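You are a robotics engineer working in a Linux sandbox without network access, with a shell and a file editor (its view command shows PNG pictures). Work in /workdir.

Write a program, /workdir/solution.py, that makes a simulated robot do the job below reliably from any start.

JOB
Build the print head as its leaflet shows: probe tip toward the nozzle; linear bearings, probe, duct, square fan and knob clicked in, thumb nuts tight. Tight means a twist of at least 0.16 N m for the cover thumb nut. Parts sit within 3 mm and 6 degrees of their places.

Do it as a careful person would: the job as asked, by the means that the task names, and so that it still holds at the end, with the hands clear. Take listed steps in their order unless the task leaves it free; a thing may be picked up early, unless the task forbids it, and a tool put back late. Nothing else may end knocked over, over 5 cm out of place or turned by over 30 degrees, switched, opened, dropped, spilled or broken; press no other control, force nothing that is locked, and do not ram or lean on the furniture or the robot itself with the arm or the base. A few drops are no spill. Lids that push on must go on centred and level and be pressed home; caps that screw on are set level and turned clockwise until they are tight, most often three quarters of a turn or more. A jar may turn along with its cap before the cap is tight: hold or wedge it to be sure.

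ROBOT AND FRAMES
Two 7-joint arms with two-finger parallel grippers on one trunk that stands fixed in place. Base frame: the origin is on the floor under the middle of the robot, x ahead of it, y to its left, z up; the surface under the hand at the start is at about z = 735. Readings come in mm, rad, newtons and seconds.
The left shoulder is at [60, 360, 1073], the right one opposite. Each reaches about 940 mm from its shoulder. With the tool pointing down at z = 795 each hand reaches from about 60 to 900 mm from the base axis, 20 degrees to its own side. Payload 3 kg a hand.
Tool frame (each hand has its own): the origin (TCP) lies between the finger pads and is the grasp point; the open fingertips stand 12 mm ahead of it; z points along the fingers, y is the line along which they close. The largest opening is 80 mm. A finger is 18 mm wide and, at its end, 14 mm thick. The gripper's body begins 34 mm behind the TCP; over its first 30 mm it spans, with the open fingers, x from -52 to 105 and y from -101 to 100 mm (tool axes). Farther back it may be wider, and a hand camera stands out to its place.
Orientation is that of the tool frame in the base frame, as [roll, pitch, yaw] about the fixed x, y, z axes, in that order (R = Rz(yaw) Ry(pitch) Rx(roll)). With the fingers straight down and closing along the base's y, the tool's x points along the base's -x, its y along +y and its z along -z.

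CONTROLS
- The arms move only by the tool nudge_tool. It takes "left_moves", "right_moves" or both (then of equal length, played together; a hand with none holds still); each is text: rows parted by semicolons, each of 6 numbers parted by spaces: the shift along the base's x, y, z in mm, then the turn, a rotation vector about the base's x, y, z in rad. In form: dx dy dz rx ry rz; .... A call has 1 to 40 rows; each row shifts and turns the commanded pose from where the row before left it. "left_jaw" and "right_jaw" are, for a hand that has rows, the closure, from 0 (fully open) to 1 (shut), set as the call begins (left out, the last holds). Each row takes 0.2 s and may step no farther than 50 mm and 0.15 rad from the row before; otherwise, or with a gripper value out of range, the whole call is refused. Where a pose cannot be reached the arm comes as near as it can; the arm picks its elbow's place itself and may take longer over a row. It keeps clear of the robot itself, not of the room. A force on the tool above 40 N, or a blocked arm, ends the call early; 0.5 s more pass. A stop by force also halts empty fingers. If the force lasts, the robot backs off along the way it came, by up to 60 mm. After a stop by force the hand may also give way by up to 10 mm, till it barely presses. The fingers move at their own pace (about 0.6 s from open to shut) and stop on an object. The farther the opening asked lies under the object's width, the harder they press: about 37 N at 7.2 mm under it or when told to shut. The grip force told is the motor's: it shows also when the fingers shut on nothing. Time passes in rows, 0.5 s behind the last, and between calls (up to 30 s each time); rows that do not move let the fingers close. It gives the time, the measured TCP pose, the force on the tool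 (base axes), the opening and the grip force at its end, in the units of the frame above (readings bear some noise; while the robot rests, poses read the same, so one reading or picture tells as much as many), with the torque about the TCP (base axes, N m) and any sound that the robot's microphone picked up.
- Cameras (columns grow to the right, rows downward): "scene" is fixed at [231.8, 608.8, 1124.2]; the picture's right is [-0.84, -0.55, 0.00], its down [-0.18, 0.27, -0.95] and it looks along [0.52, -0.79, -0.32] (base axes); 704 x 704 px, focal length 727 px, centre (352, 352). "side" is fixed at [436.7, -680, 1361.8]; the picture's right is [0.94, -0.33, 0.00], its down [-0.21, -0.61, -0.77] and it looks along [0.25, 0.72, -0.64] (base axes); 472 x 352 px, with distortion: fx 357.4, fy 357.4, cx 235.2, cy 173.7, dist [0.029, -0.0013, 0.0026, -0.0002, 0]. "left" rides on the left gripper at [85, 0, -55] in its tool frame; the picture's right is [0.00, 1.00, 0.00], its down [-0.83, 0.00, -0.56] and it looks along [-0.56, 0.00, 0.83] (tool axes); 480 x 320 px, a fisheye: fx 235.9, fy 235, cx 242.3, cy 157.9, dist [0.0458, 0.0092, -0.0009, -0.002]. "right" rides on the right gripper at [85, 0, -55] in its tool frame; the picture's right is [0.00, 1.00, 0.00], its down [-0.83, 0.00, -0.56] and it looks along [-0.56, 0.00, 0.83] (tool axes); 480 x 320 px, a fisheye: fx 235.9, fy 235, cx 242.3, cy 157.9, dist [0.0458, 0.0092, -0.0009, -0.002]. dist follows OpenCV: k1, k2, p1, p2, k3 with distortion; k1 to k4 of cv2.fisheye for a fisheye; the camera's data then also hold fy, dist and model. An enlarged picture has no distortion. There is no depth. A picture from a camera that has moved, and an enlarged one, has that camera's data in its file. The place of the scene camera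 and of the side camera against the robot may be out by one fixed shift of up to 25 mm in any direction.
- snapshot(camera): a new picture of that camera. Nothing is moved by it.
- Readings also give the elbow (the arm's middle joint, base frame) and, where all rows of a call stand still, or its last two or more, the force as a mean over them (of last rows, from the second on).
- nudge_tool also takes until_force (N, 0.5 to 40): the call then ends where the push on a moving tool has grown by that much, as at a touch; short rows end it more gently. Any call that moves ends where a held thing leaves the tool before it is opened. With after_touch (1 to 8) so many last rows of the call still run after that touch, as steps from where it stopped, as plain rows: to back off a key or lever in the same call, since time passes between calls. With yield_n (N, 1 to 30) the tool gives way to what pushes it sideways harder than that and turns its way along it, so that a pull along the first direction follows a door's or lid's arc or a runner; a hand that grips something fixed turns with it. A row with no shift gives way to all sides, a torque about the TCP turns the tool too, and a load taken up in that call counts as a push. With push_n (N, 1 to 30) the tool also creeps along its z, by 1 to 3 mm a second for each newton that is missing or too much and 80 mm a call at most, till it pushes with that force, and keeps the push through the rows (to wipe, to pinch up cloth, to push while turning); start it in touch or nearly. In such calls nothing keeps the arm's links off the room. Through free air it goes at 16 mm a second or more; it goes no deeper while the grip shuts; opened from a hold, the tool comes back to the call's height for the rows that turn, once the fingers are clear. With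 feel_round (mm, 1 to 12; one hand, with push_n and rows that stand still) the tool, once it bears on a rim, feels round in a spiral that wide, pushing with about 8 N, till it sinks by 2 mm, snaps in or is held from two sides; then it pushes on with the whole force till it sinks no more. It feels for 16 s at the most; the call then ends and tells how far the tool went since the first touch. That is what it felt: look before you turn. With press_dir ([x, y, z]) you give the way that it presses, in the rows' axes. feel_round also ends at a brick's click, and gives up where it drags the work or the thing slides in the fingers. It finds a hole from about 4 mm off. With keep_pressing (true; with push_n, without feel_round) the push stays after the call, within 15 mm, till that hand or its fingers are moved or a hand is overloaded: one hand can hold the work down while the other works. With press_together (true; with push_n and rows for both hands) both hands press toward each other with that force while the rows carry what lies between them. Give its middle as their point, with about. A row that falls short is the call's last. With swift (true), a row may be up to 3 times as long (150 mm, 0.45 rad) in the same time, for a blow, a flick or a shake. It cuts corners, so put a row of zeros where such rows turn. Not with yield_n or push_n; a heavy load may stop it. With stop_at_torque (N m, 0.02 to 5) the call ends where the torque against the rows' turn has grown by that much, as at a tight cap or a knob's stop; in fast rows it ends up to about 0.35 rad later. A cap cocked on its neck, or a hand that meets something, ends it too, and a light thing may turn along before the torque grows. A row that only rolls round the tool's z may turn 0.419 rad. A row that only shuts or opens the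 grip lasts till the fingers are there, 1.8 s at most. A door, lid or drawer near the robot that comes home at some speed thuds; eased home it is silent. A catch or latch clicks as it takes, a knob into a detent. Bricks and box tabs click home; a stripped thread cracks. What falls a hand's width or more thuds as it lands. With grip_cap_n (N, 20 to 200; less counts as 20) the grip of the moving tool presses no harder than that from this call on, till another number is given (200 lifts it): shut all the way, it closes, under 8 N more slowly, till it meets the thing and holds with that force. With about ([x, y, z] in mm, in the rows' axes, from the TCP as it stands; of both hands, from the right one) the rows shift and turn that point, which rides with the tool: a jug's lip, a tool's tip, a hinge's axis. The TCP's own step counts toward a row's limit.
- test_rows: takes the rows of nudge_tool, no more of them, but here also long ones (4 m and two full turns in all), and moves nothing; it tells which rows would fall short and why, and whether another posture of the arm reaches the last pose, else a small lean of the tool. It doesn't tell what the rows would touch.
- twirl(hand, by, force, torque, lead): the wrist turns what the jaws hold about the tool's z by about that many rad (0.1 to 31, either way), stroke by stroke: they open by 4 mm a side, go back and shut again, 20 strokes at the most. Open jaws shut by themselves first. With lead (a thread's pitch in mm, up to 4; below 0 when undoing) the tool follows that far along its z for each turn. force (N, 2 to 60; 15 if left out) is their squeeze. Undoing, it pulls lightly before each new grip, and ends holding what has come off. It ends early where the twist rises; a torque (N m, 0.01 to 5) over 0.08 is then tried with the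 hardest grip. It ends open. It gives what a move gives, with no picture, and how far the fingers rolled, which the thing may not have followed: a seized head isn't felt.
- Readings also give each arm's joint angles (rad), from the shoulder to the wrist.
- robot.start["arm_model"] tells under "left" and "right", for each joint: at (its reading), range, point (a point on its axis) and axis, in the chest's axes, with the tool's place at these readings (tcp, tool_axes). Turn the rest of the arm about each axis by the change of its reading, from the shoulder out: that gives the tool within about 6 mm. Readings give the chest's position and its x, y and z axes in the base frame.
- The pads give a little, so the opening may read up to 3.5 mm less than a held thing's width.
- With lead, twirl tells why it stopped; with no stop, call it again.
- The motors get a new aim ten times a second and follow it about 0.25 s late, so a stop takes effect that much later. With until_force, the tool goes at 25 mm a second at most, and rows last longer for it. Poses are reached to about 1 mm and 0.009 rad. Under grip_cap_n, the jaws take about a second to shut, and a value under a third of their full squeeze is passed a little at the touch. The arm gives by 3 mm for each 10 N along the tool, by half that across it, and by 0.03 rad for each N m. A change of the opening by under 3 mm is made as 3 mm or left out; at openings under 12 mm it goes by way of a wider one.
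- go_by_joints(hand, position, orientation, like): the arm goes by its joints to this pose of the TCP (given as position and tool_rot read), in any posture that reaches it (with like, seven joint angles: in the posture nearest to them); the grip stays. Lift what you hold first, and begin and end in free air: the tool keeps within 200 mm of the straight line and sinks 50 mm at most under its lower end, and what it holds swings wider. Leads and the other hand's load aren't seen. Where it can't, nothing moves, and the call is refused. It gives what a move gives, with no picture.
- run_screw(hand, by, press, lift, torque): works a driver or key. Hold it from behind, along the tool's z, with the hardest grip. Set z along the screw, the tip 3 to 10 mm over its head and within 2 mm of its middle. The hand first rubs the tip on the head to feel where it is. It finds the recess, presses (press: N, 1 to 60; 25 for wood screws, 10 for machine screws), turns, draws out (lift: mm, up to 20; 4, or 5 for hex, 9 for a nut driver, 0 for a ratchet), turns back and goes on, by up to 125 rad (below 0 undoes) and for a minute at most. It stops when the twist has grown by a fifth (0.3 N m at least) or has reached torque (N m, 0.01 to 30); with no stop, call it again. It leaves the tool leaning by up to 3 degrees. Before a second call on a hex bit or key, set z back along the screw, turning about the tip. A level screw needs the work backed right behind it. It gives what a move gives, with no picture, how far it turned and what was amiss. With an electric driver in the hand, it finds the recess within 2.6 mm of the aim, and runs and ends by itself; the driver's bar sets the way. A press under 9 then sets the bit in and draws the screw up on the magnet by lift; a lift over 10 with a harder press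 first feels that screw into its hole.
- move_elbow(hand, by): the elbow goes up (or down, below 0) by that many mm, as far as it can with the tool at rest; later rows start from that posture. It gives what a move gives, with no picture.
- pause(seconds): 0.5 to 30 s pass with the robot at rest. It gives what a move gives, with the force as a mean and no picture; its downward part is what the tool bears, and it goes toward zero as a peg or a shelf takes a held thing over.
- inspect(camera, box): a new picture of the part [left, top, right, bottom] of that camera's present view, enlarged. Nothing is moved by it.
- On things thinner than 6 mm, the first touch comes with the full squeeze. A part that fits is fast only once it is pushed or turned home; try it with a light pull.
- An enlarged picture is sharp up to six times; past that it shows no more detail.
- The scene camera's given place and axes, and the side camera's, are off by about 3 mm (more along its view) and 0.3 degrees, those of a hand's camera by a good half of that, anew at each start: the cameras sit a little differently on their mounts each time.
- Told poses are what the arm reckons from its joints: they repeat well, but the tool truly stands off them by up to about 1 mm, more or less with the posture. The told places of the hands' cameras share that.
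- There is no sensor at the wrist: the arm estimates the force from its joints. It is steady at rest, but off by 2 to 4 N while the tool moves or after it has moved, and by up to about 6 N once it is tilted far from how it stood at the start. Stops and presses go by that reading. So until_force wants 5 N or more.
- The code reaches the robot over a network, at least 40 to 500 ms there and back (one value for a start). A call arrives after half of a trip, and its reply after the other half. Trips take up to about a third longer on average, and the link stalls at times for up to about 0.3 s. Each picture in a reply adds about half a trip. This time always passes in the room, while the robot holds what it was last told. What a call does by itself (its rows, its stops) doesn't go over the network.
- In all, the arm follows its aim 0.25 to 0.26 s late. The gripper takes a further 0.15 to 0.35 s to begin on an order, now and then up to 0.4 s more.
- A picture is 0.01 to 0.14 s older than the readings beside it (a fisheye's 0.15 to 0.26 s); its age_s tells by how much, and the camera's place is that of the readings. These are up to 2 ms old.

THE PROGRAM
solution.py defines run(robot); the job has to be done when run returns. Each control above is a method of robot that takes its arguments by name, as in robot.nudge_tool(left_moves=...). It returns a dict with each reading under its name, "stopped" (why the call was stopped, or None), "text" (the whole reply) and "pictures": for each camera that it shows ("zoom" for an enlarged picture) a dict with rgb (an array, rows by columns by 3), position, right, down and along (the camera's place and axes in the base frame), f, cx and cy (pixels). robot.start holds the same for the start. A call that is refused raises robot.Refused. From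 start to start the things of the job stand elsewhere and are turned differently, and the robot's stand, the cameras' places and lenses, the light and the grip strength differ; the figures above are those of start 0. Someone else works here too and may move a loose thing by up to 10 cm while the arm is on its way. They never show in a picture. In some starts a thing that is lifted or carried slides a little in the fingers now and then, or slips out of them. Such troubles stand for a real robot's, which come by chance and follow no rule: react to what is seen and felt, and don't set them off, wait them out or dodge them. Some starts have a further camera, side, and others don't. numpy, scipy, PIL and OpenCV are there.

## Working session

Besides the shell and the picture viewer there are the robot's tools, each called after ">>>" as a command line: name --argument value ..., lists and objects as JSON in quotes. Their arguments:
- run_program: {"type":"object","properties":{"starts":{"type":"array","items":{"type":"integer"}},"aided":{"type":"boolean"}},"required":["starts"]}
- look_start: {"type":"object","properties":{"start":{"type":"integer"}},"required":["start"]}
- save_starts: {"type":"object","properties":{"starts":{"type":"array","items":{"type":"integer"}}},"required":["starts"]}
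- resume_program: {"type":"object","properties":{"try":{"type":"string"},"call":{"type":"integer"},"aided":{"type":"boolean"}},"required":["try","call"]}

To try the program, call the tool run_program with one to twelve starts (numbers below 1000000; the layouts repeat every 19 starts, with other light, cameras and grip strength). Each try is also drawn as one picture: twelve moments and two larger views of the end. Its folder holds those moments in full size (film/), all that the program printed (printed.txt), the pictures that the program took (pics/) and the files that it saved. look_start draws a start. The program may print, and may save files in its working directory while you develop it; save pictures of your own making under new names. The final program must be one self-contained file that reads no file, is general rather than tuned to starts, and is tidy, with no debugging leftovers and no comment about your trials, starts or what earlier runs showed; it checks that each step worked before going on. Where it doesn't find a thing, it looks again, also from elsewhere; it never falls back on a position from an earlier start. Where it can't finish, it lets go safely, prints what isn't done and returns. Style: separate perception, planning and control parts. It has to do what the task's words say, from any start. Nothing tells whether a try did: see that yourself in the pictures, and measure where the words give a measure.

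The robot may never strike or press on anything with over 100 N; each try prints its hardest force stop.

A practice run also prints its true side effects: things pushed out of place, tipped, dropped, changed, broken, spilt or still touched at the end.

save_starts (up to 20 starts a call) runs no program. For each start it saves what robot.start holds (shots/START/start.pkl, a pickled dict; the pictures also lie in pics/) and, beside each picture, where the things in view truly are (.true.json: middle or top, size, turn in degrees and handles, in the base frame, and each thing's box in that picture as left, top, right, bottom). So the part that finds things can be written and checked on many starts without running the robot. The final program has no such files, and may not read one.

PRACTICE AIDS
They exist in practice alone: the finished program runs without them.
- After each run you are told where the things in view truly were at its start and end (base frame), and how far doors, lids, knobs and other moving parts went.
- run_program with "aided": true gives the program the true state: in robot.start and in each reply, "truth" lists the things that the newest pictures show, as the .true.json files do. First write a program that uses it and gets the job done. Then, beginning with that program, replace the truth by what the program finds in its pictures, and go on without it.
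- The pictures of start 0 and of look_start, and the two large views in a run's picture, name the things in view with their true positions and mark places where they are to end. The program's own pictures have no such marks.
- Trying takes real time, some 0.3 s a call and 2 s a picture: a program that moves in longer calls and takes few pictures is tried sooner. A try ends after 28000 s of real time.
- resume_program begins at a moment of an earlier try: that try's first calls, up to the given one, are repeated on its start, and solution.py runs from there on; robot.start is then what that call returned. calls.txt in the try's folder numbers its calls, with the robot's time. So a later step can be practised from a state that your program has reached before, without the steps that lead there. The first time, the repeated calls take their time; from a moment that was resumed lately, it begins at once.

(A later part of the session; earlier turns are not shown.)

```bash
cd /workdir && cat src/30_view.py src/32_find.py
```

```text
# =====================================================================================
# Perception
# =====================================================================================

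# colour: hue, the hue's half width (degrees), least saturation
HUES = {'teal': (168, 26, 0.3), 'orange': (18, 15, 0.5), 'red': (-3, 15, 0.42),
        'yellow': (47, 17, 0.36), 'purple': (278, 30, 0.3), 'blue': (222, 22, 0.42)}


def ramp(value, low, high):
    return np.clip((value - low) / (high - low), 0, 1).astype(np.float32)


def sample(image, pixels):
    """Reads an image between its pixels; `pixels` has the form rows x columns x 2."""
    return cv2.remap(image, np.ascontiguousarray(pixels, np.float32), None, cv2.INTER_LINEAR, borderMode=cv2.BORDER_REPLICATE)


class View:
    """One picture with its camera.

    `blockers` are (shape, pose) pairs that may stand in the way, and `usual_table` is the table's colour in other pictures.
    """

    def __init__(self, picture, mount_error=np.eye(4), blockers=(), told=None, usual_table=None):
        axes = np.array([picture['right'], picture['down'], picture['along']], float).T
        self.told = pose(picture['position'], Rotation.from_matrix(axes).as_matrix()) if told is None else told
        self.camera = self.told @ mount_error
        self.focal = np.array([picture['f'], picture.get('fy', picture['f'])], float)
        self.centre = np.array([picture['cx'], picture['cy']], float) - 0.5
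        self.fisheye = picture.get('model') == 'fisheye'
        self.radial = np.array(picture.get('dist', ()), float)[:4 if self.fisheye else 2]
        self.image = cv2.GaussianBlur(np.asarray(picture['rgb'], np.float32), (0, 0), 0.8)
        self.size = np.array(self.image.shape[1::-1])
        self.blockers = list(blockers)
        self.usual_table = usual_table
        self._fields = {}

    def _stretch(self, r):
        return 1 + sum(k * r ** (2 * i + 2) for i, k in enumerate(self.radial))

    def to_pixels(self, local):
        """Projects points that are given in the camera's frame."""
        if not len(self.radial):
            return local[..., :2] / np.maximum(local[..., 2:], 1) * self.focal + self.centre
        out = np.linalg.norm(local[..., :2], axis=-1, keepdims=True) + 1e-9
        r = np.arctan2(out, local[..., 2:]) if self.fisheye else out / np.maximum(local[..., 2:], 1)
        return local[..., :2] / out * r * self._stretch(r) * self.focal + self.centre

    def project(self, points):
        return self.to_pixels(apply(inverse(self.camera), points))

    def on_level(self, pixels, z):
        """Where the rays through these pixels meet the level z."""
        flat = (np.asarray(pixels, float) - self.centre) / self.focal
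        r = seen = np.linalg.norm(flat, axis=-1, keepdims=True) + 1e-9
        for _ in range(6):
            r = seen / self._stretch(r)
        angle = r if self.fisheye else np.arctan(r)
        rays = np.concatenate([flat / seen * np.sin(angle), np.cos(angle)], -1) @ self.camera[:3, :3].T
        return self.camera[:3, 3] + rays * (z - self.camera[2, 3]) / np.minimum(rays[..., 2:], -0.05)

    def scale_at(self, point):
        """Pixels per mm at a point."""
        return self.focal[0] / np.linalg.norm(point - self.camera[:3, 3])

    def shows(self, points, border=2.0):
        """Which points are in the picture and behind no blocker."""
        pixels = self.project(points)
        clear = np.all((pixels > border) & (pixels < self.size - 1 - border), axis=1)
        for shape, T in self.blockers:
            back = inverse(T)
            clear[clear] = ~shape.hides(apply(back, points[clear]), apply(back, self.camera[:3, 3]), 0.8)
        return clear

    @cached_property
    def table_colour(self):
        pixels = self.image[::4, ::4].reshape(-1, 3)
        grey = pixels[(np.ptp(pixels, axis=1) < 0.22 * pixels.max(1)) & (pixels.max(1) > 25)]
        if self.usual_table is None:
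            return np.median(grey if len(grey) > 100 else pixels, axis=0) + 0.1
        grey = grey[np.abs(np.log(grey.mean(1) / self.usual_table.mean())) < 0.4]
        return np.median(grey, axis=0) if len(grey) > 0.15 * len(pixels) else self.usual_table

    @cached_property
    def noise(self):
        return max(0.15, np.median(np.linalg.norm(self.image[::3, 2:] - self.image[::3, :-2], axis=2)) / 2)

    @cached_property
    def colours(self):
        """For each colour, how well each pixel has it (0 to 1)."""
        balanced = (self.image / self.table_colour).astype(np.float32)
        hue, saturation, value = cv2.split(cv2.cvtColor(balanced, cv2.COLOR_RGB2HSV))
        lit = ramp(saturation * value, 0.06, 0.14)
        maps = {name: lit * ramp(-np.abs(wrap(hue - middle, 360)), -width - 4, -width + 4) * ramp(saturation, least - 0.08, least + 0.08)
                for name, (middle, width, least) in HUES.items()}
        maps['black'] = ramp(-value, -0.62, -0.48) * (1 - ramp(saturation * value, 0.14, 0.22))
        maps['white'] = ramp(value, 1.05, 1.25) * ramp(-saturation, -0.28, -0.2)
        maps['plain'] = ramp(-saturation, -0.65, -0.5)
        maps['vivid'] = lit * ramp(saturation, 0.3, 0.45)
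        maps['metal'] = self.relief * (1 - maps['vivid'])
        maps['table'] = ramp(-self.relief, -0.8, -0.4) * ramp(-saturation, -0.3, -0.2) * ramp(value, 0.25, 0.4)
        return maps

    @cached_property
    def _edges(self):
        """Each pixel's edge direction as a doubled angle, scaled to 0..1 by how sharp the edge is."""
        dx, dy = (cv2.Sobel(self.image, cv2.CV_32F, *order, scale=1 / 8) for order in ((1, 0), (0, 1)))
        xx, yy, xy = ((a * b).sum(2) for a, b in ((dx, dx), (dy, dy), (dx, dy)))
        ridge = cv2.morphologyEx(np.sqrt(xx + yy), cv2.MORPH_TOPHAT, cv2.getStructuringElement(cv2.MORPH_ELLIPSE, (7, 7)))
        tensor = cv2.GaussianBlur(np.dstack([xx - yy, 2 * xy, xx + yy + 1e-6]), (0, 0), 0.7)
        return tensor[..., :2] / tensor[..., 2:] * ramp(ridge, 0.8 * self.noise, 1.5 + 2.5 * self.noise)[..., None]

    @cached_property
    def relief(self):
        return np.linalg.norm(self._edges, axis=2)

    def edge_field(self, blur):
        blur = round(max(blur, 0.7), 1)
        if blur not in self._fields:
            self._fields[blur] = cv2.GaussianBlur(self._edges, (0, 0), blur) * max(1.0, blur / 1.5)
        return self._fields[blur]

    def edges_of(self, shape, T, most=None, border=2.0):
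        """A shape's visible edge points (in its own frame), their pixels and the edges' normals in the picture."""
        points, tangents = shape.visible_edges(apply(inverse(T), self.camera[:3, 3]), most)
        world = apply(T, points)
        pixels = self.project(world)
        along = (self.project(apply(T, points + 0.1 * tangents)) - pixels) / (0.1 * self.scale_at(T[:3, 3]))
        keep = self.shows(world, border) & (np.linalg.norm(along, axis=1) > 0.25)
        return points[keep], pixels[keep], unit(along[keep])[:, ::-1] * (1, -1)

    def faces_of(self, shape, T, most=None):
        """A shape's visible face points (in its own frame), by colour. Bare metal has none of its own."""
        faces = shape.visible_faces(apply(inverse(T), self.camera[:3, 3]), most)
        faces = {colour: points[self.shows(apply(T, points))] for colour, points in faces.items() if colour != 'metal'}
        return {colour: points for colour, points in faces.items() if len(points)}

    def _slopes_across(self, pixels, normals, span):
        """How sharply the colour changes along short lines across edge points; soft shading is left out."""
        lines = pixels[:, None] + normals[:, None] * np.arange(-span - 5, span + 6)[:, None]
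        profile = sum(sample(self.image, lines + k * (normals[:, None, ::-1] * (-1, 1))) for k in (-2, 0, 2)) / 3
        slope = np.linalg.norm(profile[:, 2:] - profile[:, :-2], axis=2) / 2
        return cv2.morphologyEx(slope, cv2.MORPH_TOPHAT, np.ones((1, 9)))[:, 4:-4]

    def edge_share(self, shape, T):
        """The share of a shape's edges that show as sharp edges in the picture."""
        _, pixels, normals = self.edges_of(shape, T, 500, 8)
        if len(pixels) < 12:
            return 0.0
        near = int(np.clip(round(0.3 * self.scale_at(T[:3, 3])), 1, 3))
        return float(ramp(self._slopes_across(pixels, normals, near).max(1), 0.6 * self.noise, 0.6 + 1.6 * self.noise).mean())

    def match_edges(self, shape, T, reach):
        """Seeks the picture's edges within `reach` of the shape's.

        Gives the shape's points, the pixels found, the normals (scaled from pixels to mm) and weights.
        """
        scale = self.scale_at(apply(T, shape.middle))
        span = max(3, int(reach * scale))
        points, pixels, normals = self.edges_of(shape, T, 1500, span + 3)
        if not len(points):
            return points, pixels, normals, np.zeros(0)
        steps = np.arange(1 - span, span)
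        slope = self._slopes_across(pixels, normals, span)
        before, at, after = slope[:, :-2], slope[:, 1:-1], slope[:, 2:]
        peaks = (at >= before) & (at > after) & (at > 0.4 + self.noise)
        best = np.arange(len(points)), np.argmax(peaks * np.sqrt(at) * np.exp(-(steps / span) ** 2), axis=1)
        offset = steps[best[1]] + 0.5 * (before - after)[best] / np.minimum((before - 2 * at + after)[best], -1e-6)
        ok = peaks[best]
        found = pixels[ok] + normals[ok] * offset[ok, None]
        return points[ok], found, normals[ok] / scale, np.minimum(at[best][ok] / 6, 1)


def likeness(view, shape, T, shifts=np.zeros((1, 3)), slack=0.3):
    """How well a view shows the shape at T, shifted by each of `shifts`: its edges' and its colours' share."""
    middle = apply(T, shape.middle)

    def moved(points):
        world = apply(T, points)
        pixels = view.project(world)
        rates = np.stack([view.project(world + step) - pixels for step in np.eye(3)])
        return (shifts @ rates.reshape(3, -1)).reshape(len(shifts), -1, 2) + pixels

    points, _, normals = view.edges_of(shape, T, 260)
    if len(points) < 12:
        return np.zeros(len(shifts)), np.zeros(len(shifts))
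    doubled = np.c_[normals[:, 0] ** 2 - normals[:, 1] ** 2, 2 * normals[:, 0] * normals[:, 1]]
    seen = sample(view.edge_field(slack * view.scale_at(middle)), moved(points))
    edges = seen.reshape(len(shifts), -1) @ doubled.ravel() / len(points)
    faces = [sample(view.colours[colour], moved(points)).mean(1) for colour, points in view.faces_of(shape, T, 100).items()]
    return edges, np.mean(faces, axis=0) if faces else np.ones(len(shifts))


def score(view, shape, T):
    return view.edge_share(shape, T) * float(likeness(view, shape, T)[1][0])


def search(view, shape, poses, shifts, slack, count=1):
    """Tries each pose with each shift; gives the best few that are unlike each other."""
    ranked = []
    for T in poses:
        edges, colour = likeness(view, shape, T, shifts, slack)
        merit = (edges + 0.15) * colour
        ranked.append((merit.max(), shifted(T, shifts[merit.argmax()])))
    best = []
    for _, T in sorted(ranked, key=lambda item: -item[0]):
        if len(best) < count and all(angle_between(T, B) > 0.15 or gap_between(T, B) > 4 for B in best):
            best.append(T)
    return best


def shift_grid(reach, step, axes=np.eye(3)[:2]):
    line = np.arange(-round(reach / step), round(reach / step) + 1) * step
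    return np.array([(a, b) for a in line for b in line if np.hypot(a, b) <= reach + step / 2]) @ axes


def adjust(views, shapes, place, spread, reaches, guess=0.0):
    """Robust least squares on edges, with one shape for each view.

    place(x) gives each shape's pose, and `spread` how far each unknown is expected to be from 0.
    """
    spread = np.asarray(spread, float)
    x = guess / spread
    for reach in reaches:
        matches = [view.match_edges(shape, T, reach) for view, shape, T in zip(views, shapes, place(x * spread))]
        trust = np.concatenate([weights * 40 / max(len(weights), 80) for *_, weights in matches]) / 0.07 ** 2

        def misfit(x):
            return np.concatenate([np.sum((view.project(apply(T, points)) - pixels) * normals, 1)
                                   for view, T, (points, pixels, normals, _) in zip(views, place(x * spread), matches)])

        start = misfit(x)
        slopes = np.array([(misfit(x + 1e-3 * e) - start) / 1e-3 for e in np.eye(len(x))]).T
        step = np.zeros(len(x))
        for _ in range(5):
            weights = trust / (1 + ((start + slopes @ step) / (0.35 * reach)) ** 2) ** 2
            step = -np.linalg.solve(slopes.T @ (slopes * weights[:, None]) + np.eye(len(x)), slopes.T @ (weights * start) + x)
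        x = x + step
    return x * spread


def refine(views, shape, T, spread, frame=None, reaches=(2.0, 1.4, 1.0, 0.7, 0.5)):
    """Fits a pose to the edges. `spread` is for three shifts and three turns in `frame` (level at T if left out)."""
    frame = pose(T[:3, 3]) if frame is None else frame
    local = inverse(frame) @ T

    def place(x):
        return [frame @ pose(x[:3], x[3:]) @ local] * len(views)

    return place(adjust(views, [shape] * len(views), place, spread, reaches))[0]


def calibrate(views, carriage, pad_view, tool, opening):
    """How a hand camera truly sits against its told place, and the carriage's pose.

    It takes views of the carriage from several sides and one of the hand's own pads.
    """
    def place(x):
        error = pose(x[4:7], x[7:10])
        things = [shifted(carriage @ level_pose(*x[:4]), sag) for sag in x[16:].reshape(-1, 3)] + [tool @ pose(x[10:13], x[13:16])]
        return [view.camera @ inverse(view.told @ error) @ T for view, T in zip(views + [pad_view], things)]

    spread = [5, 5, 0.7, 0.05, 2, 2, 4] + [0.005] * 3 + [0.05] * 3 + [0.001] * 3 + [0.25] * 3 * len(views)
    shapes = [CARRIAGE.shape] * len(views) + [pads_shape(opening)]
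    x = adjust(views, shapes, place, spread, (6, 5, 4, 3, 2, 1.4))
    x = adjust(views + [pad_view], shapes, place, spread, (3, 2.5, 2, 1.4, 1.0, 0.7), x)
    return pose(x[4:7], x[7:10]), carriage @ level_pose(*x[:4])


@dataclass(eq=False)
class Sighting:
    """A part, where it was seen and how well it matched."""
    kind: Kind
    pose: np.ndarray
    score: float = 0.0
    views: int = 1

    @property
    def middle(self):
        return apply(self.pose, self.kind.shape.middle)

    @property
    def trust(self):
        """Colour and size make a match more telling."""
        return self.score + 0.3 * (self.kind.cue != 'metal') + 0.005 * self.kind.shape.radius + 0.1 * min(self.views, 2)

    def covers(self, points, margin=0.0):
        """Which points lie over the part's outline."""
        local = apply(inverse(self.pose), points)[..., :2]
        return np.all((local > self.kind.shape.low[:2] - margin) & (local < self.kind.shape.high[:2] + margin), axis=-1)


@lru_cache(maxsize=None)
def cue_of(kind):
    """The middle of a part's telling colour and the area that it covers, seen from above."""
    points = kind.shape.face_points[kind.shape.face_colours == kind.cue]
    return points.mean(0), ConvexHull(points[:, :2]).volume


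def spots(view, kind):
    """Points where a patch of about the part's colour and size shows."""
    middle, area = cue_of(kind)
    level = TABLE_Z + middle[2]
    cue = view.colours[kind.cue]
    if kind.cue == 'metal':
        blur = 0.6 * np.sqrt(area / np.pi) * view.scale_at(view.on_level(view.centre, level)) / 2
        small = cv2.resize(cue, None, fx=0.5, fy=0.5, interpolation=cv2.INTER_AREA)
        blobs = cv2.GaussianBlur(small, (0, 0), blur) - cv2.GaussianBlur(small, (0, 0), 2.5 * blur)
        peaks = (blobs > 0.09) & (blobs == cv2.dilate(blobs, np.ones((int(2 * blur) * 2 + 1,) * 2)))
        return list(view.on_level(2 * np.argwhere(peaks)[:, ::-1] + 0.5, level))
    mask = (cue > 0.5) & (view.relief < 0.6) if kind.cue == 'white' else cue > 0.5
    outlines, _ = cv2.findContours(cv2.morphologyEx(np.uint8(mask), cv2.MORPH_OPEN, np.ones((3, 3))), cv2.RETR_LIST, cv2.CHAIN_APPROX_SIMPLE)
    patches = [cv2.moments(np.float32(view.on_level(outline[:, 0], level)[:, :2])) for outline in outlines if len(outline) > 3]
    return [np.array([m['m10'] / m['m00'], m['m01'] / m['m00'], level]) for m in patches if 0.4 * area < m['m00'] < 1.6 * area + 200]


def bare_round(view, points, gaps):
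    """How much bare table shows round the outline of these points, at the given gaps from it."""
    pixels = view.project(points)
    outward = unit(circle(1.0, sides=48))
    outline = pixels[np.argmax(outward @ pixels.T, axis=1)]
    ring = np.concatenate([outline + outward * gap * view.scale_at(points[0]) for gap in gaps])
    ring = ring[view.shows(view.on_level(ring, TABLE_Z))]
    return float(sample(view.colours['table'], ring[None]).mean()) if len(ring) else 0.0


def sightings(view, kind):
    """Everything in a view that may be this part, lying on the table."""
    middle, _ = cue_of(kind)
    room = lay(circle(np.linalg.norm(kind.shape.corners - middle, axis=1).max()), 0)
    return [sight(view, kind, spot) for spot in spots(view, kind) if bare_round(view, spot + room, (5, 9)) > 0.6]


def along_streaks(views, kind, T):
    """Turns a lying rod until it runs along the streaks of light on it."""
    turns = np.linspace(-0.3, 0.3, 61)
    votes = np.exp(-turns ** 2) * 1e-3
    for view in views:
        points = apply(T, kind.shape.visible_faces(apply(inverse(T), view.camera[:3, 3]))['metal'])
        points = points[view.shows(points)]
        if len(points):
            pixels = view.project(points)
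            seen = sample(view.edge_field(1.5), pixels[None])[0] @ (1, 1j)
            for k, turn in enumerate(turns):
                way = unit(view.project(points + (T @ level_pose(yaw=turn))[:3, :3] @ kind.axis) - pixels) @ (1, 1j)
                votes[k] += np.abs(seen) @ np.exp(-(np.angle(-seen / way ** 2) / 0.15) ** 2)
    return T @ level_pose(yaw=turns[votes.argmax()])


def fit_lying(views, kind, T, slack, height_spread=0.01):
    """Fits the pose of a part that lies level."""
    reaches = (2.5 * slack, 1.5 * slack, slack)
    T = refine(views, kind.shape, T, (3, 3, height_spread, 1e-4, 1e-4, 0.1 if kind.turns else 1e-4), reaches=reaches)
    if kind.axis:
        T = refine(views, kind.shape, along_streaks(views, kind, T), (3, 3, height_spread, 1e-4, 1e-4, 1e-4), reaches=reaches)
    return T


def sight(view, kind, spot, reach=None):
    """The best pose on the table for a part whose telling colour is near `spot`."""
    shape, (middle, _) = kind.shape, cue_of(kind)
    slack = 0.5 + shape.radius / 50
    reach = reach or 4 + shape.radius / 4
    poses = [level_pose(*spot[:2], TABLE_Z, yaw) @ level_pose(*-middle[:2]) for yaw in kind.yaws(3 * slack / shape.radius)]
    found = [fit_lying([view], kind, T, slack) for T in search(view, shape, poses, shift_grid(reach, 1.2 * slack), slack, 3)]
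    merits = [score(view, shape, T) * bare_round(view, apply(T, shape.corners), (5, 9)) for T in found]
    return Sighting(kind, found[np.argmax(merits)], max(merits))


def sight_carriage(view, kind, near):
    """The carriage, with what is built on it, where the most teal shows round a point."""
    pixels = np.argwhere(view.colours['teal'][::3, ::3] > 0.5)[:, ::-1] * 3
    points = view.on_level(pixels, TABLE_Z + 8)
    for radius in (170, 130, 110, 110, 110):
        close = points[np.linalg.norm((points - near)[:, :2], axis=1) < radius]
        if len(close) < 30:
            return Sighting(kind, pose(near))
        near = np.append(cv2.minAreaRect(np.float32(close[:, :2]))[0], TABLE_Z) if radius < 130 else close.mean(0)
    return sight(view, kind, near)


def fit_carriage(views, T, reaches=(2.0, 1.4, 1.0, 0.7, 0.5)):
    T = refine(views, CARRIAGE.shape, T, (2, 2, 1, 1e-4, 1e-4, 0.02), reaches=reaches)
    return level_pose(*T[:3, 3], yaw_of(T))


def fit_held(view, kind, grip, tool, held):
    """A held part's pose in the tool's frame, which was `held` unless it has slid, and how well that matches."""
    shape = kind.shape
    swivel = 0.05 if grip.width < 6 else 0.01 if kind.turns else 1e-4
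    kept = refine([view], shape, tool @ held, (0.3, 0.7, 0.3, 0.01, 0.03, swivel), tool)
    slack = 0.3 + shape.radius / 70
    poses = [tool @ pose(turn=(0, pitch, 0)) @ held for pitch in np.linspace(-0.3, 0.3, 13)]
    slid = [refine([view], shape, T, (1, 0.7, 1, 0.01, 0.03, swivel), tool)
            for T in search(view, shape, poses, shift_grid(10, 1.3 * slack, tool[:3, [0, 2]].T), slack, 2)]
    scores = [score(view, shape, T) for T in [kept] + slid]
    best = np.argmax(scores) if max(scores) > scores[0] + 0.12 else 0
    return inverse(tool) @ ([kept] + slid)[best], scores[best]


def fit_seated(views, kind, target):
    """The pose of a part that should be at the target."""
    T = refine(views, kind.shape, target, (0.4, 0.4, 2, 0.02, 0.02, 0.02 if kind.turns else 1e-4), reaches=(3, 2, 1.4, 1.0, 0.7, 0.5))
    return Sighting(kind, T, min(score(view, kind.shape, T) for view in views))


def clutter_in(views, centre):
    """Points where something stands: nearly all views show an edge there, or at table level a vivid colour."""
    x, y = np.arange(-360, 400, 8.0), np.arange(-560, 560, 8.0)
    heights = np.r_[4, np.arange(28, 260, 12)]
    points = np.stack(np.meshgrid(centre[0] + x, centre[1] + y, TABLE_Z + heights), -1).reshape(-1, 3)
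    seen, marked = np.zeros((2, len(points)))
    for view in views:
        pixels = view.project(points).round().astype(int)
        shown = view.shows(points)
        columns, rows = pixels[shown].T
        edges = cv2.dilate(view.relief, cv2.getStructuringElement(cv2.MORPH_ELLIPSE, (5, 5)))
        seen[shown] += 1
        marked[shown] += np.where(points[shown, 2] < TABLE_Z + 10, view.colours['vivid'][rows, columns], edges[rows, columns]) > 0.6
    return points[(seen >= 4) & (marked >= 0.85 * seen)]
```

```bash
cd /workdir && cat src/34_bench.py src/40_reach.py src/42_plan.py src/50_arm.py
```

```text
LIKELY = 0.42   # the least score at which a part counts as seen


@dataclass
class Bench:
    """What is known of the things on the table."""
    carriage: np.ndarray = None
    seated: list = field(default_factory=list)
    loose: list = field(default_factory=list)
    clutter: np.ndarray = field(default_factory=lambda: np.zeros((0, 3)))
    ground: list = field(default_factory=list)      # points where things were seen lying, so that there is table

    def mounted(self):
        return [(seat.kind.shape, self.carriage @ seat.pose) for seat in self.seated]

    def built(self):
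        return [] if self.carriage is None else [(CARRIAGE.shape, self.carriage)] + self.mounted()

    def head(self):
        """The carriage and what is on it, as one kind of thing."""
        if not self.seated:
            return CARRIAGE
        return Kind('head', joined([(shape, inverse(self.carriage) @ T) for shape, T in self.built()]), 'teal', 1, [])

    def obstacles(self, but=None):
        """Points on the kit's things."""
        things = [] if but is not None and but.kind is CARRIAGE else self.built()
        things += [(part.kind.shape, part.pose) for part in self.loose if part is not but]
        return np.concatenate([np.zeros((0, 3))] + [apply(T, outer_points(shape)) for shape, T in things])

    def note(self, found):
        """Takes in the sightings of one view. Of those that share a place, the most trusted stays."""
        before = list(self.loose)
        for new in found:
            if new.score < LIKELY or Sighting(CARRIAGE, self.carriage).covers(new.middle):
                continue
            old = next((old for old in before if old.kind is new.kind and np.linalg.norm(old.middle - new.middle) < 5), None)
            if old is None:
                self.loose.append(new)
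                continue
            before.remove(old)
            old.views += 1
            if new.score > old.score:
                old.pose, old.score = new.pose, new.score
        kept = []
        for part in sorted(self.loose, key=lambda part: -part.trust):
            if not any(other.covers(part.middle) or part.covers(other.middle) for other in kept):
                kept.append(part)
        self.loose = kept

    def candidates(self, kind):
        return sorted((part for part in self.loose if part.kind is kind), key=lambda part: -part.trust)

    def note_clutter(self, points):
        """Keeps those points that are not on the kit's own things."""
        things = [Sighting(CARRIAGE, self.carriage)]
        for kind in KINDS:
            things += self.candidates(kind)[:sum(seat.kind is kind for seat in SEATS)]
        self.clutter = points[~np.any([thing.covers(points, 12) for thing in things], axis=0)]
        self.ground = np.concatenate([apply(thing.pose, thing.kind.shape.corners)[:, :2] for thing in things])


# =====================================================================================
# Planning
# =====================================================================================

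DOWN = np.diag([-1.0, 1.0, -1.0])
WRIST_BACK, WRIST_ASIDE = 207.0, 88.0   # from the TCP to the wrist's centre
WRIST_NEAR, WRIST_FAR = 225.0, 708.0    # how far that centre may be from the shoulder
ROLL_SPARE = 0.12                       # what is left unused at each end of the last joint's range


def tool_pose(point, heading=0.0, lean=0.0):
    """The tool pointing down. At heading 0 the camera is on the robot's side; a lean above 0 raises the camera."""
    return pose(point, (0, 0, heading)) @ pose(turn=DOWN) @ pose(turn=(0, lean, 0))


class Reach:
    """What one arm can reach, reckoned with the elbow up."""

    def __init__(self, chest, model):
        self.shoulder = apply(chest, model['point'][0])
        self.roll_sense = -np.sign(np.dot(model['axis'][-1], model['tool_axes'][2]))
        self.roll_middle = self.roll_sense * np.mean(model['range'][-1])
        self.roll_half = np.ptp(model['range'][-1]) / 2 - ROLL_SPARE

    def bearing(self, point):
        return np.arctan2(*(point - self.shoulder)[1::-1])

    def split(self, T):
        """A tool pose's heading, counted the way that the wrist can turn, and its lean as a rotation vector."""
        axis = -T[:3, 2]
        lean = unit(np.cross(UP, axis)) * np.arccos(np.clip(axis[2], -1, 1))
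        heading = yaw_of(pose(turn=-lean) @ T @ pose(turn=DOWN))
        middle = self.bearing(T[:3, 3]) + self.roll_middle
        return middle + wrap(heading - middle), lean

    def margin(self, T):
        """How far a tool pose is within reach, in mm; the roll counts 100 mm a radian."""
        out = T[:3, :3].T @ (T[:3, 3] - WRIST_BACK * T[:3, 2] - self.shoulder)
        distance = np.hypot(np.hypot(out[0], out[1]) - WRIST_ASIDE, out[2])
        roll = wrap(np.arctan2(-out[1], -out[0]) - self.roll_middle)
        return min(distance - WRIST_NEAR, WRIST_FAR - distance, 100 * (self.roll_half - abs(roll)))

    def path(self, A, B, step=45.0, turn=0.14):
        """Poses from A to B, the last being B."""
        (heading_a, lean_a), (heading_b, lean_b) = self.split(A), self.split(B)
        swing = 1.05 * np.hypot(heading_b - heading_a, np.linalg.norm(lean_b - lean_a)) + 0.3 * np.linalg.norm(lean_b - lean_a)
        count = int(max(1, np.ceil(gap_between(A, B) / step), np.ceil(swing / turn)))
        return [pose(A[:3, 3] + s * (B - A)[:3, 3], lean_a + s * (lean_b - lean_a))
                @ tool_pose((0, 0, 0), heading_a + s * (heading_b - heading_a)) for s in np.arange(1, count + 1) / count]

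    def vantage(self, mount, target, distance, slant=0.3, swing=0.0):
        """A tool pose from which the camera looks at the target.

        As far as the reach allows, it looks `slant` off straight down, from `swing` off the shoulder's side.
        """
        squint = np.arctan2(-mount[0, 2], mount[2, 2])
        options = []
        for more_slant, more_swing, aside in itertools.product(np.arange(-0.6, 0.61, 0.1), np.arange(-1.5, 1.51, 0.3), (0.0, 0.25)):
            T = tool_pose((0, 0, 0), self.bearing(target) + swing + more_swing, squint - aside - slant - more_slant)
            camera = T @ mount @ pose(turn=(aside, 0, 0))
            T = shifted(T, target - apply(camera, (0, 0, distance)))
            lacking = max(0.0, 20 - self.margin(T)) + max(0.0, TABLE_Z + 100 - T[2, 3])
            options.append((lacking + abs(more_slant) + 0.3 * abs(more_swing) + 0.5 * aside, T))
        return min(options, key=lambda option: option[0])[1]

    def overlook(self, mount, tool, target):
        """The tool pose, turned like `tool`, from which the camera has the target steeply below it."""
        options = []
        for distance, slant in itertools.product((180, 200), np.arange(0.25, 0.7, 0.05)):
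            slant += max(0.0, -tool[2, 0])
            camera = target + distance * (np.cos(slant) * UP + np.sin(slant) * unit(tool[:3, 0] * (1, 1, 0)))
            T = shifted(tool, camera - (tool @ mount)[:3, 3])
            options.append(shifted(T, max(0.0, target[2] + 75 - T[2, 3], TABLE_Z + 95 - T[2, 3]) * UP))
        return max(options + [shifted(tool, 90 * UP)], key=lambda T: min(self.margin(T), 6))


@lru_cache(maxsize=None)
def outer_points(shape):
    """Points all over a shape's top and sides, for collision checks."""
    points = np.r_[shape.corners, shape.edge_points, shape.face_points[shape.face_normals[:, 2] > -0.5]]
    points = points[np.argsort(-points[:, 2], kind='stable')]
    return points[np.unique(np.round(points / (2, 2, 5)), axis=0, return_index=True)[1]]


def hand_clearance(tool, opening, points, enough=20.0):
    """How far the hand stays from the points, and its camera from the table, up to `enough`."""
    local = apply(inverse(tool), points)
    gaps = [enough, apply(tool, HAND_CAMERA.corners)[:, 2].min() - TABLE_Z]
    for shape in (hand_shape(round(opening)), HAND_CAMERA):
        near = local[np.all((local > shape.low - enough) & (local < shape.high + enough), axis=1)]
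        if len(near):
            gaps.append(shape.clearance(near).min())
    return min(gaps)


@dataclass(frozen=True)
class Hold:
    """A grip, with the side that the camera is on and the hand's lean."""
    grip: Grip
    flipped: bool
    lean: float

    @cached_property
    def tool(self):
        """The tool's pose in the part's frame."""
        dip = max(12 * np.cos(self.lean) + 6 * abs(np.sin(self.lean)), 9 * np.cos(self.lean) + 9 * abs(np.sin(self.lean)))
        heading = self.grip.closing - np.pi / 2 + np.pi * self.flipped
        return tool_pose((self.grip.x, self.grip.y, self.grip.tips + dip), heading, self.lean)


LEANS = (0.0, 0.15, -0.15, 0.3, -0.3, 0.45, -0.45)
TAKE_PLAYS = (14.0, 6.0)    # how much wider than a part the fingers open to take it
PUT_PLAY = 4.0              # and to let it go


def holds_of(kind):
    flips = (False,) if kind.turns != 1 and all(grip.x == grip.y == 0 for grip in kind.grips) else (False, True)
    return [Hold(grip, flipped, lean) for grip in kind.grips for flipped in flips for lean in LEANS]


@dataclass
class Stance:
    """One way to have a hold at one place."""
    twin: np.ndarray    # which of the part's like poses it is for
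    play: float
    cost: float


@dataclass
class Carry:
    """How one arm takes a part from one place to another."""
    side: str
    hold: Hold
    take: Stance
    put: Stance
    cost: float


def round_about(points, place, radius):
    return points[np.linalg.norm((points - place)[:, :2], axis=1) < radius]


class Planner:
    """Chooses arms, holds, ways and free places."""

    def __init__(self, reaches, bench):
        self.reaches, self.bench = reaches, bench
        self.failed = []    # the arm and hold of each carry that went wrong in this step

    def pose_cost(self, side, tool, opening, obstacles, room):
        """How awkward a tool pose is; infinite if it is impossible. `room` is the clearance wished for."""
        reach = self.reaches[side]
        margin = min(reach.margin(tool), reach.margin(shifted(tool, 60 * UP)))
        clearance = hand_clearance(tool, opening, obstacles, room) if margin > 4 else 0
        if clearance <= 0:
            return np.inf
        crowding = 1 - max(-8, hand_clearance(tool, opening, self.bench.clutter, 16)) / 16
        return 2 * (1 - clearance / room) ** 2 + np.exp(-margin / 15) + 2.5 * crowding ** 2

    def stances(self, kind, T, obstacles, plays, room, among=None):
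        """For each arm and hold, the best way to hold a part that is at T."""
        obstacles = round_about(obstacles, T[:3, 3], 200)
        best = {}
        for side, hold in itertools.product(self.reaches, holds_of(kind)) if among is None else among:
            for extra, play in enumerate(plays):
                costs = [self.pose_cost(side, T @ twin @ hold.tool, hold.grip.width + play, obstacles, room) for twin in kind.twins]
                if min(costs) < np.inf:
                    best[side, hold] = Stance(kind.twins[np.argmin(costs)], play, min(costs) + extra)
                    break
        return best

    def best_carry(self, takes, puts):
        carries = [Carry(side, hold, takes[side, hold], put, hold.grip.cost + 3 * abs(hold.lean) + takes[side, hold].cost
                         + put.cost + 0.3 * self.failed.count((side, hold)) ** 2)
                   for (side, hold), put in puts.items() if (side, hold) in takes]
        return min(carries, key=lambda carry: carry.cost, default=None)

    def takes(self, part, T=None, among=None):
        return self.stances(part.kind, part.pose if T is None else T, self.bench.obstacles(but=part), TAKE_PLAYS, 12.0, among)

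    def puts(self, part, seat):
        target = shifted(self.bench.carriage @ seat.pose, seat.slide * UP)
        return self.stances(part.kind, target, self.bench.obstacles(but=part), (PUT_PLAY,), 2.0)

    def carry_to_seat(self, part, seat):
        puts = self.puts(part, seat)
        return self.best_carry(self.takes(part, among=puts), puts)

    def carry_to_table(self, part, target):
        takes = self.takes(part)
        return self.best_carry(takes, self.takes(part, target, takes))

    def free_places(self, part, wish, keep_off=np.zeros((0, 3)), count=3):
        """A few places on the table with room for a part. wish(place) is what else speaks against a place."""
        low, high = self.bench.ground.min(0), self.bench.ground.max(0)
        places = np.stack(np.meshgrid(np.arange(low[0], high[0], 15), np.arange(low[1], high[1], 15)), -1).reshape(-1, 2)
        places = places[Delaunay(self.bench.ground).find_simplex(places) >= 0]
        things = np.r_[self.bench.obstacles(but=part), self.bench.clutter, keep_off]
        room = cKDTree(things[:, :2]).query(places)[0] - part.kind.shape.radius
        places, room = lay(places[room > 8], TABLE_Z), room[room > 8]
        chosen = []
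        for k in np.argsort([wish(place) - min(gap, 45) / 15 for place, gap in zip(places, room)]):
            if len(chosen) < count and all(np.linalg.norm(places[k] - other) > 60 for other in chosen):
                chosen.append(places[k])
        return chosen

    def stretch(self, place):
        """How much the arms have to stretch for a place on the table, from 0 up."""
        margins = [reach.margin(tool_pose(place + 30 * UP, reach.bearing(place))) for reach in self.reaches.values()]
        return sum(max(0.0, 1 - margin / 65) ** 2 for margin in margins)

    def relay(self, part, takes, seat=None, keep_off=np.zeros((0, 3))):
        """The cost, pose and carry for laying a part on a free place, from which it can go on to its seat."""
        puts = seat and self.puts(part, seat)
        options = []
        for place in self.free_places(part, lambda place: 2 * self.stretch(place) + np.linalg.norm(place - part.middle) / 400, keep_off):
            for yaw in part.kind.yaws(np.pi / 4):
                target = level_pose(*place, yaw) @ level_pose(*-part.kind.shape.middle[:2])
                stances = self.takes(part, target)
                legs = [self.best_carry(takes, stances)] + ([self.best_carry(stances, puts)] if seat else [])
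                if all(legs):
                    options.append((sum(leg.cost for leg in legs), target, legs[0]))
        return min(options, key=lambda option: option[0], default=(np.inf, None, None))

    def handy_pose(self):
        """A pose for the carriage that both arms reach well, with few parts in the way."""
        now = self.bench.carriage
        table, clutter = Delaunay(self.bench.ground), cKDTree(np.r_[self.bench.clutter, np.zeros((1, 3))][:, :2])
        options = []
        for shift in shift_grid(160, 10):
            place = (now[:3, 3] + shift) * (1, 1, 0) + TABLE_Z * UP
            cost = 25 * self.stretch(place) + np.linalg.norm(shift) / 100
            if cost < 5 and table.find_simplex(place[:2]) >= 0 and clutter.query(place[:2])[0] > 105:
                for turn in (-0.4, -0.2, 0.0, 0.2, 0.4):
                    T = level_pose(*place, yaw_of(now) + turn)
                    options.append((cost + abs(turn) + len(self.in_the_way(T)), T))
        return min(options, key=lambda option: option[0], default=(0, None))[1]

    def in_the_way(self, carriage):
        outline = Sighting(CARRIAGE, carriage)
        return [part for part in self.bench.loose if outline.covers(apply(part.pose, part.kind.shape.corners), 22).any()]

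    def way(self, side, start, goal, opening, load=None, but=None):
        """Goals that lead up, across and down, as low as the things on the table allow. `load` are points in the tool's frame."""
        obstacles = np.r_[self.bench.obstacles(but), self.bench.clutter]
        for height in np.r_[np.arange(min(start[2, 3], goal[2, 3]), TABLE_Z + 180, 12), TABLE_Z + 180]:
            goals = [shifted(T, max(0.0, height - T[2, 3]) * UP) for T in (start, goal)]
            if all(passes(T, obstacles, opening, load) for T in self.reaches[side].path(*goals, 20.0, 0.2)[:-1]):
                break
        return goals + [goal]

    def upright_at(self, side, point, heading, obstacles):
        """The best pose for shut fingers that point down at a point, and its cost."""
        poses = [tool_pose(point + 12 * UP, heading + turn, lean) for turn in np.arange(-3.1, 3.15, 0.1) for lean in LEANS[:3]]
        obstacles = round_about(obstacles[obstacles[:, 2] > point[2] + 1], point, 160)
        costs = [self.pose_cost(side, T, 0, obstacles, 4.0) + 0.2 * abs(self.reaches[side].split(T)[0] - heading)
                 + 5 * (np.pi - tilt_of(T)) for T in poses]
        return poses[np.argmin(costs)], min(costs)

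    def stroke(self, side, point, opening):
        """The widest range of headings through which an upright tool can turn at a point: its high and low end."""
        reach = self.reaches[side]
        headings = reach.bearing(point) + reach.roll_middle + np.arange(-2.6, 2.61, 0.1)
        clutter = round_about(self.bench.clutter, point, 150)
        for room in (8, 0, -100):
            poses = [tool_pose(point, heading) for heading in headings]
            free = [reach.margin(T) > 4 and hand_clearance(T, opening, clutter) > room for T in poses]
            runs = [[heading for heading, _ in run] for ok, run in itertools.groupby(zip(headings, free), lambda pair: pair[1]) if ok]
            widest = max(runs, key=len, default=[0.0])
            if len(widest) > 15:
                break
        return widest[-1], widest[0]


def passes(tool, obstacles, opening, load):
    if load is not None:
        points = apply(tool, load)
        if np.all((obstacles > points.min(0) - 12) & (obstacles < points.max(0) + 12), axis=1).any():
            return False
    return hand_clearance(tool, opening, obstacles[obstacles[:, 2] > tool[2, 3] - 60], 14.0) >= 14


# =====================================================================================
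# Control
# =====================================================================================

FULL_OPENING = 80.0
GIVE = 0.4      # how far the tool has to be sent past a touch for each newton of push


class Trouble(Exception):
    """A step did not go as it should."""


def as_rows(start, poses):
    steps = [np.r_[(B - A)[:3, 3], turn_between(A, B)] for A, B in zip([start] + poses, poses)]
    return '; '.join(' '.join(f'{value:.5f}' for value in step) for step in steps)


class Arm:
    """One arm with its gripper and camera.

    `tool` is the measured pose and `aim` the commanded one, round which the measured pose scatters.
    """

    def __init__(self, robot, side):
        self.robot, self.side = robot, side
        start = robot.start
        self.reach = Reach(pose(start['chest position'], np.array(start['chest axes']).T), start['arm_model'][side])
        self.sounds = []
        self.read(start)
        self.lens = View(start['pictures'][side])
        self.mount = inverse(self.tool) @ self.lens.told
        self.mount_error = np.eye(4)
        self.usual_table = None
        outward = np.sign(self.reach.shoulder[1])
        self.rest = tool_pose(self.reach.shoulder + (290, 210 * outward, -30), 0.3 * outward)

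    def read(self, reply):
        turn = Rotation.from_euler('xyz', reply[f'{self.side}_tool_rot']).as_matrix()
        self.aim = self.tool = pose(reply[f'{self.side}_position'], turn)
        self.twist = reply[f'{self.side}_moment'][2]
        self.opening = reply[f'{self.side}_grip_width']
        self.squeeze = reply[f'{self.side}_gripper_force']
        self.joints = reply[f'{self.side}_joint angles']
        self.stopped = reply.get('stopped')
        if reply.get('heard'):
            self.sounds.append(reply['heard'])

    @property
    def is_holding(self):
        return self.opening > 2 and self.squeeze > 8

    def is_at(self, goal):
        return gap_between(self.tool, goal) < 2.5 and angle_between(self.tool, goal) < 0.03

    def nudge(self, poses, opening=None, **options):
        """Sends the tool through the poses. Tells whether it was stopped on the way."""
        if opening is not None:
            options[f'{self.side}_jaw'] = float(np.clip(1 - opening / FULL_OPENING, 0, 1))
        options[f'{self.side}_moves'] = as_rows(self.aim, poses)
        self.read(self.robot.nudge_tool(**options))
        if not self.stopped:
            self.aim = poses[-1]
        return bool(self.stopped)

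    def go(self, *goals, step=45.0, opening=None):
        """Moves through free air by way of the goals."""
        legs = [(A, B) for A, B in zip([self.aim, *goals], goals) if not np.allclose(A, B)]
        poses = [T for A, B in legs for T in self.reach.path(A, B, step)] or [goals[-1]]
        for first in range(0, len(poses), 40):
            leg = poses[first:first + 40]
            if not self.nudge(leg, opening) and not self.is_at(leg[-1]) and gap_between(self.tool, leg[-1]) < 20:
                self.aim = self.tool
                self.nudge(self.reach.path(self.aim, leg[-1], step))
            if self.stopped or not self.is_at(leg[-1]):
                self.aim = self.tool
                raise Trouble(f"the {self.side} hand {self.stopped or 'fell short'}")
            self.aim = blend(self.aim, self.tool, 0.1)

    def settle(self, goal, within=0.3, tries=3):
        """Comes down on the goal, and again till the tool is centred on it."""
        for _ in range(tries):
            self.go(shifted(goal, 7 * UP), goal, step=4.0)
            miss = (self.tool - goal)[:3, 3]
            self.aim = blend(self.aim, self.tool, 0.6)
            if np.hypot(miss[0], miss[1]) < within and angle_between(self.tool, goal) < 0.007:
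                break

    def lower(self, goal, force, step=1.5):
        """Goes down to the goal unless the push grows by `force` first. Tells whether it touched."""
        over = shifted(goal, max(0.0, self.aim[2, 3] - goal[2, 3] - 0.5) * UP)
        step = max(step, gap_between(over, goal) / 36)
        touched = self.nudge([over] + self.reach.path(over, goal, step), until_force=force)
        level = shifted(goal, (self.tool - goal)[2, 3] * UP)
        if touched and self.is_at(level):
            self.aim = level
        elif not touched and not self.is_at(goal):
            self.nudge([level])
        return touched

    def rise(self, by, step=15.0):
        self.go(shifted(self.aim, max(by, 0.0) * UP), step=step)

    def open(self, opening):
        self.nudge([self.aim], opening)

    def roll(self, point, heading, step, **options):
        """Turns the upright tool, at a point, to a heading. Tells whether it was stopped on the way."""
        start = self.heading
        count = int(min(40, abs(heading - start) // step + 1))
        return self.nudge([tool_pose(point, h) for h in np.linspace(start, heading, count + 1)[1:]], **options)

    @property
    def heading(self):
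        return self.reach.split(self.aim)[0]

    def unwind(self):
        """Brings the elbow back up if the arm has twisted away from its plain posture."""
        if abs(self.joints[2]) > 1.2:
            self.read(self.robot.move_elbow(hand=self.side, by=300))

    def view(self, picture, blockers=()):
        blockers = [(hand_shape(round(self.opening)), self.tool), *blockers]
        return View(picture, self.mount_error, blockers, self.tool @ self.mount, self.usual_table)

    def snapshot(self):
        return self.view(self.robot.snapshot(camera=self.side)['pictures'][self.side])

    def look(self, point, radius, blockers=()):
        """An enlarged picture of what lies within `radius` of a point."""
        local = apply(inverse(self.tool @ self.mount), point)
        size = self.lens.size
        half = min(max(radius * self.lens.focal[0] / np.linalg.norm(local), size[0] / 12), size[1] / 2)
        middle = np.clip(self.lens.to_pixels(local), half, size - half)
        box = [int(round(v)) for v in (*(middle - half), *(middle + half))]
        return self.view(self.robot.inspect(camera=self.side, box=box)['pictures']['zoom'], blockers)
```

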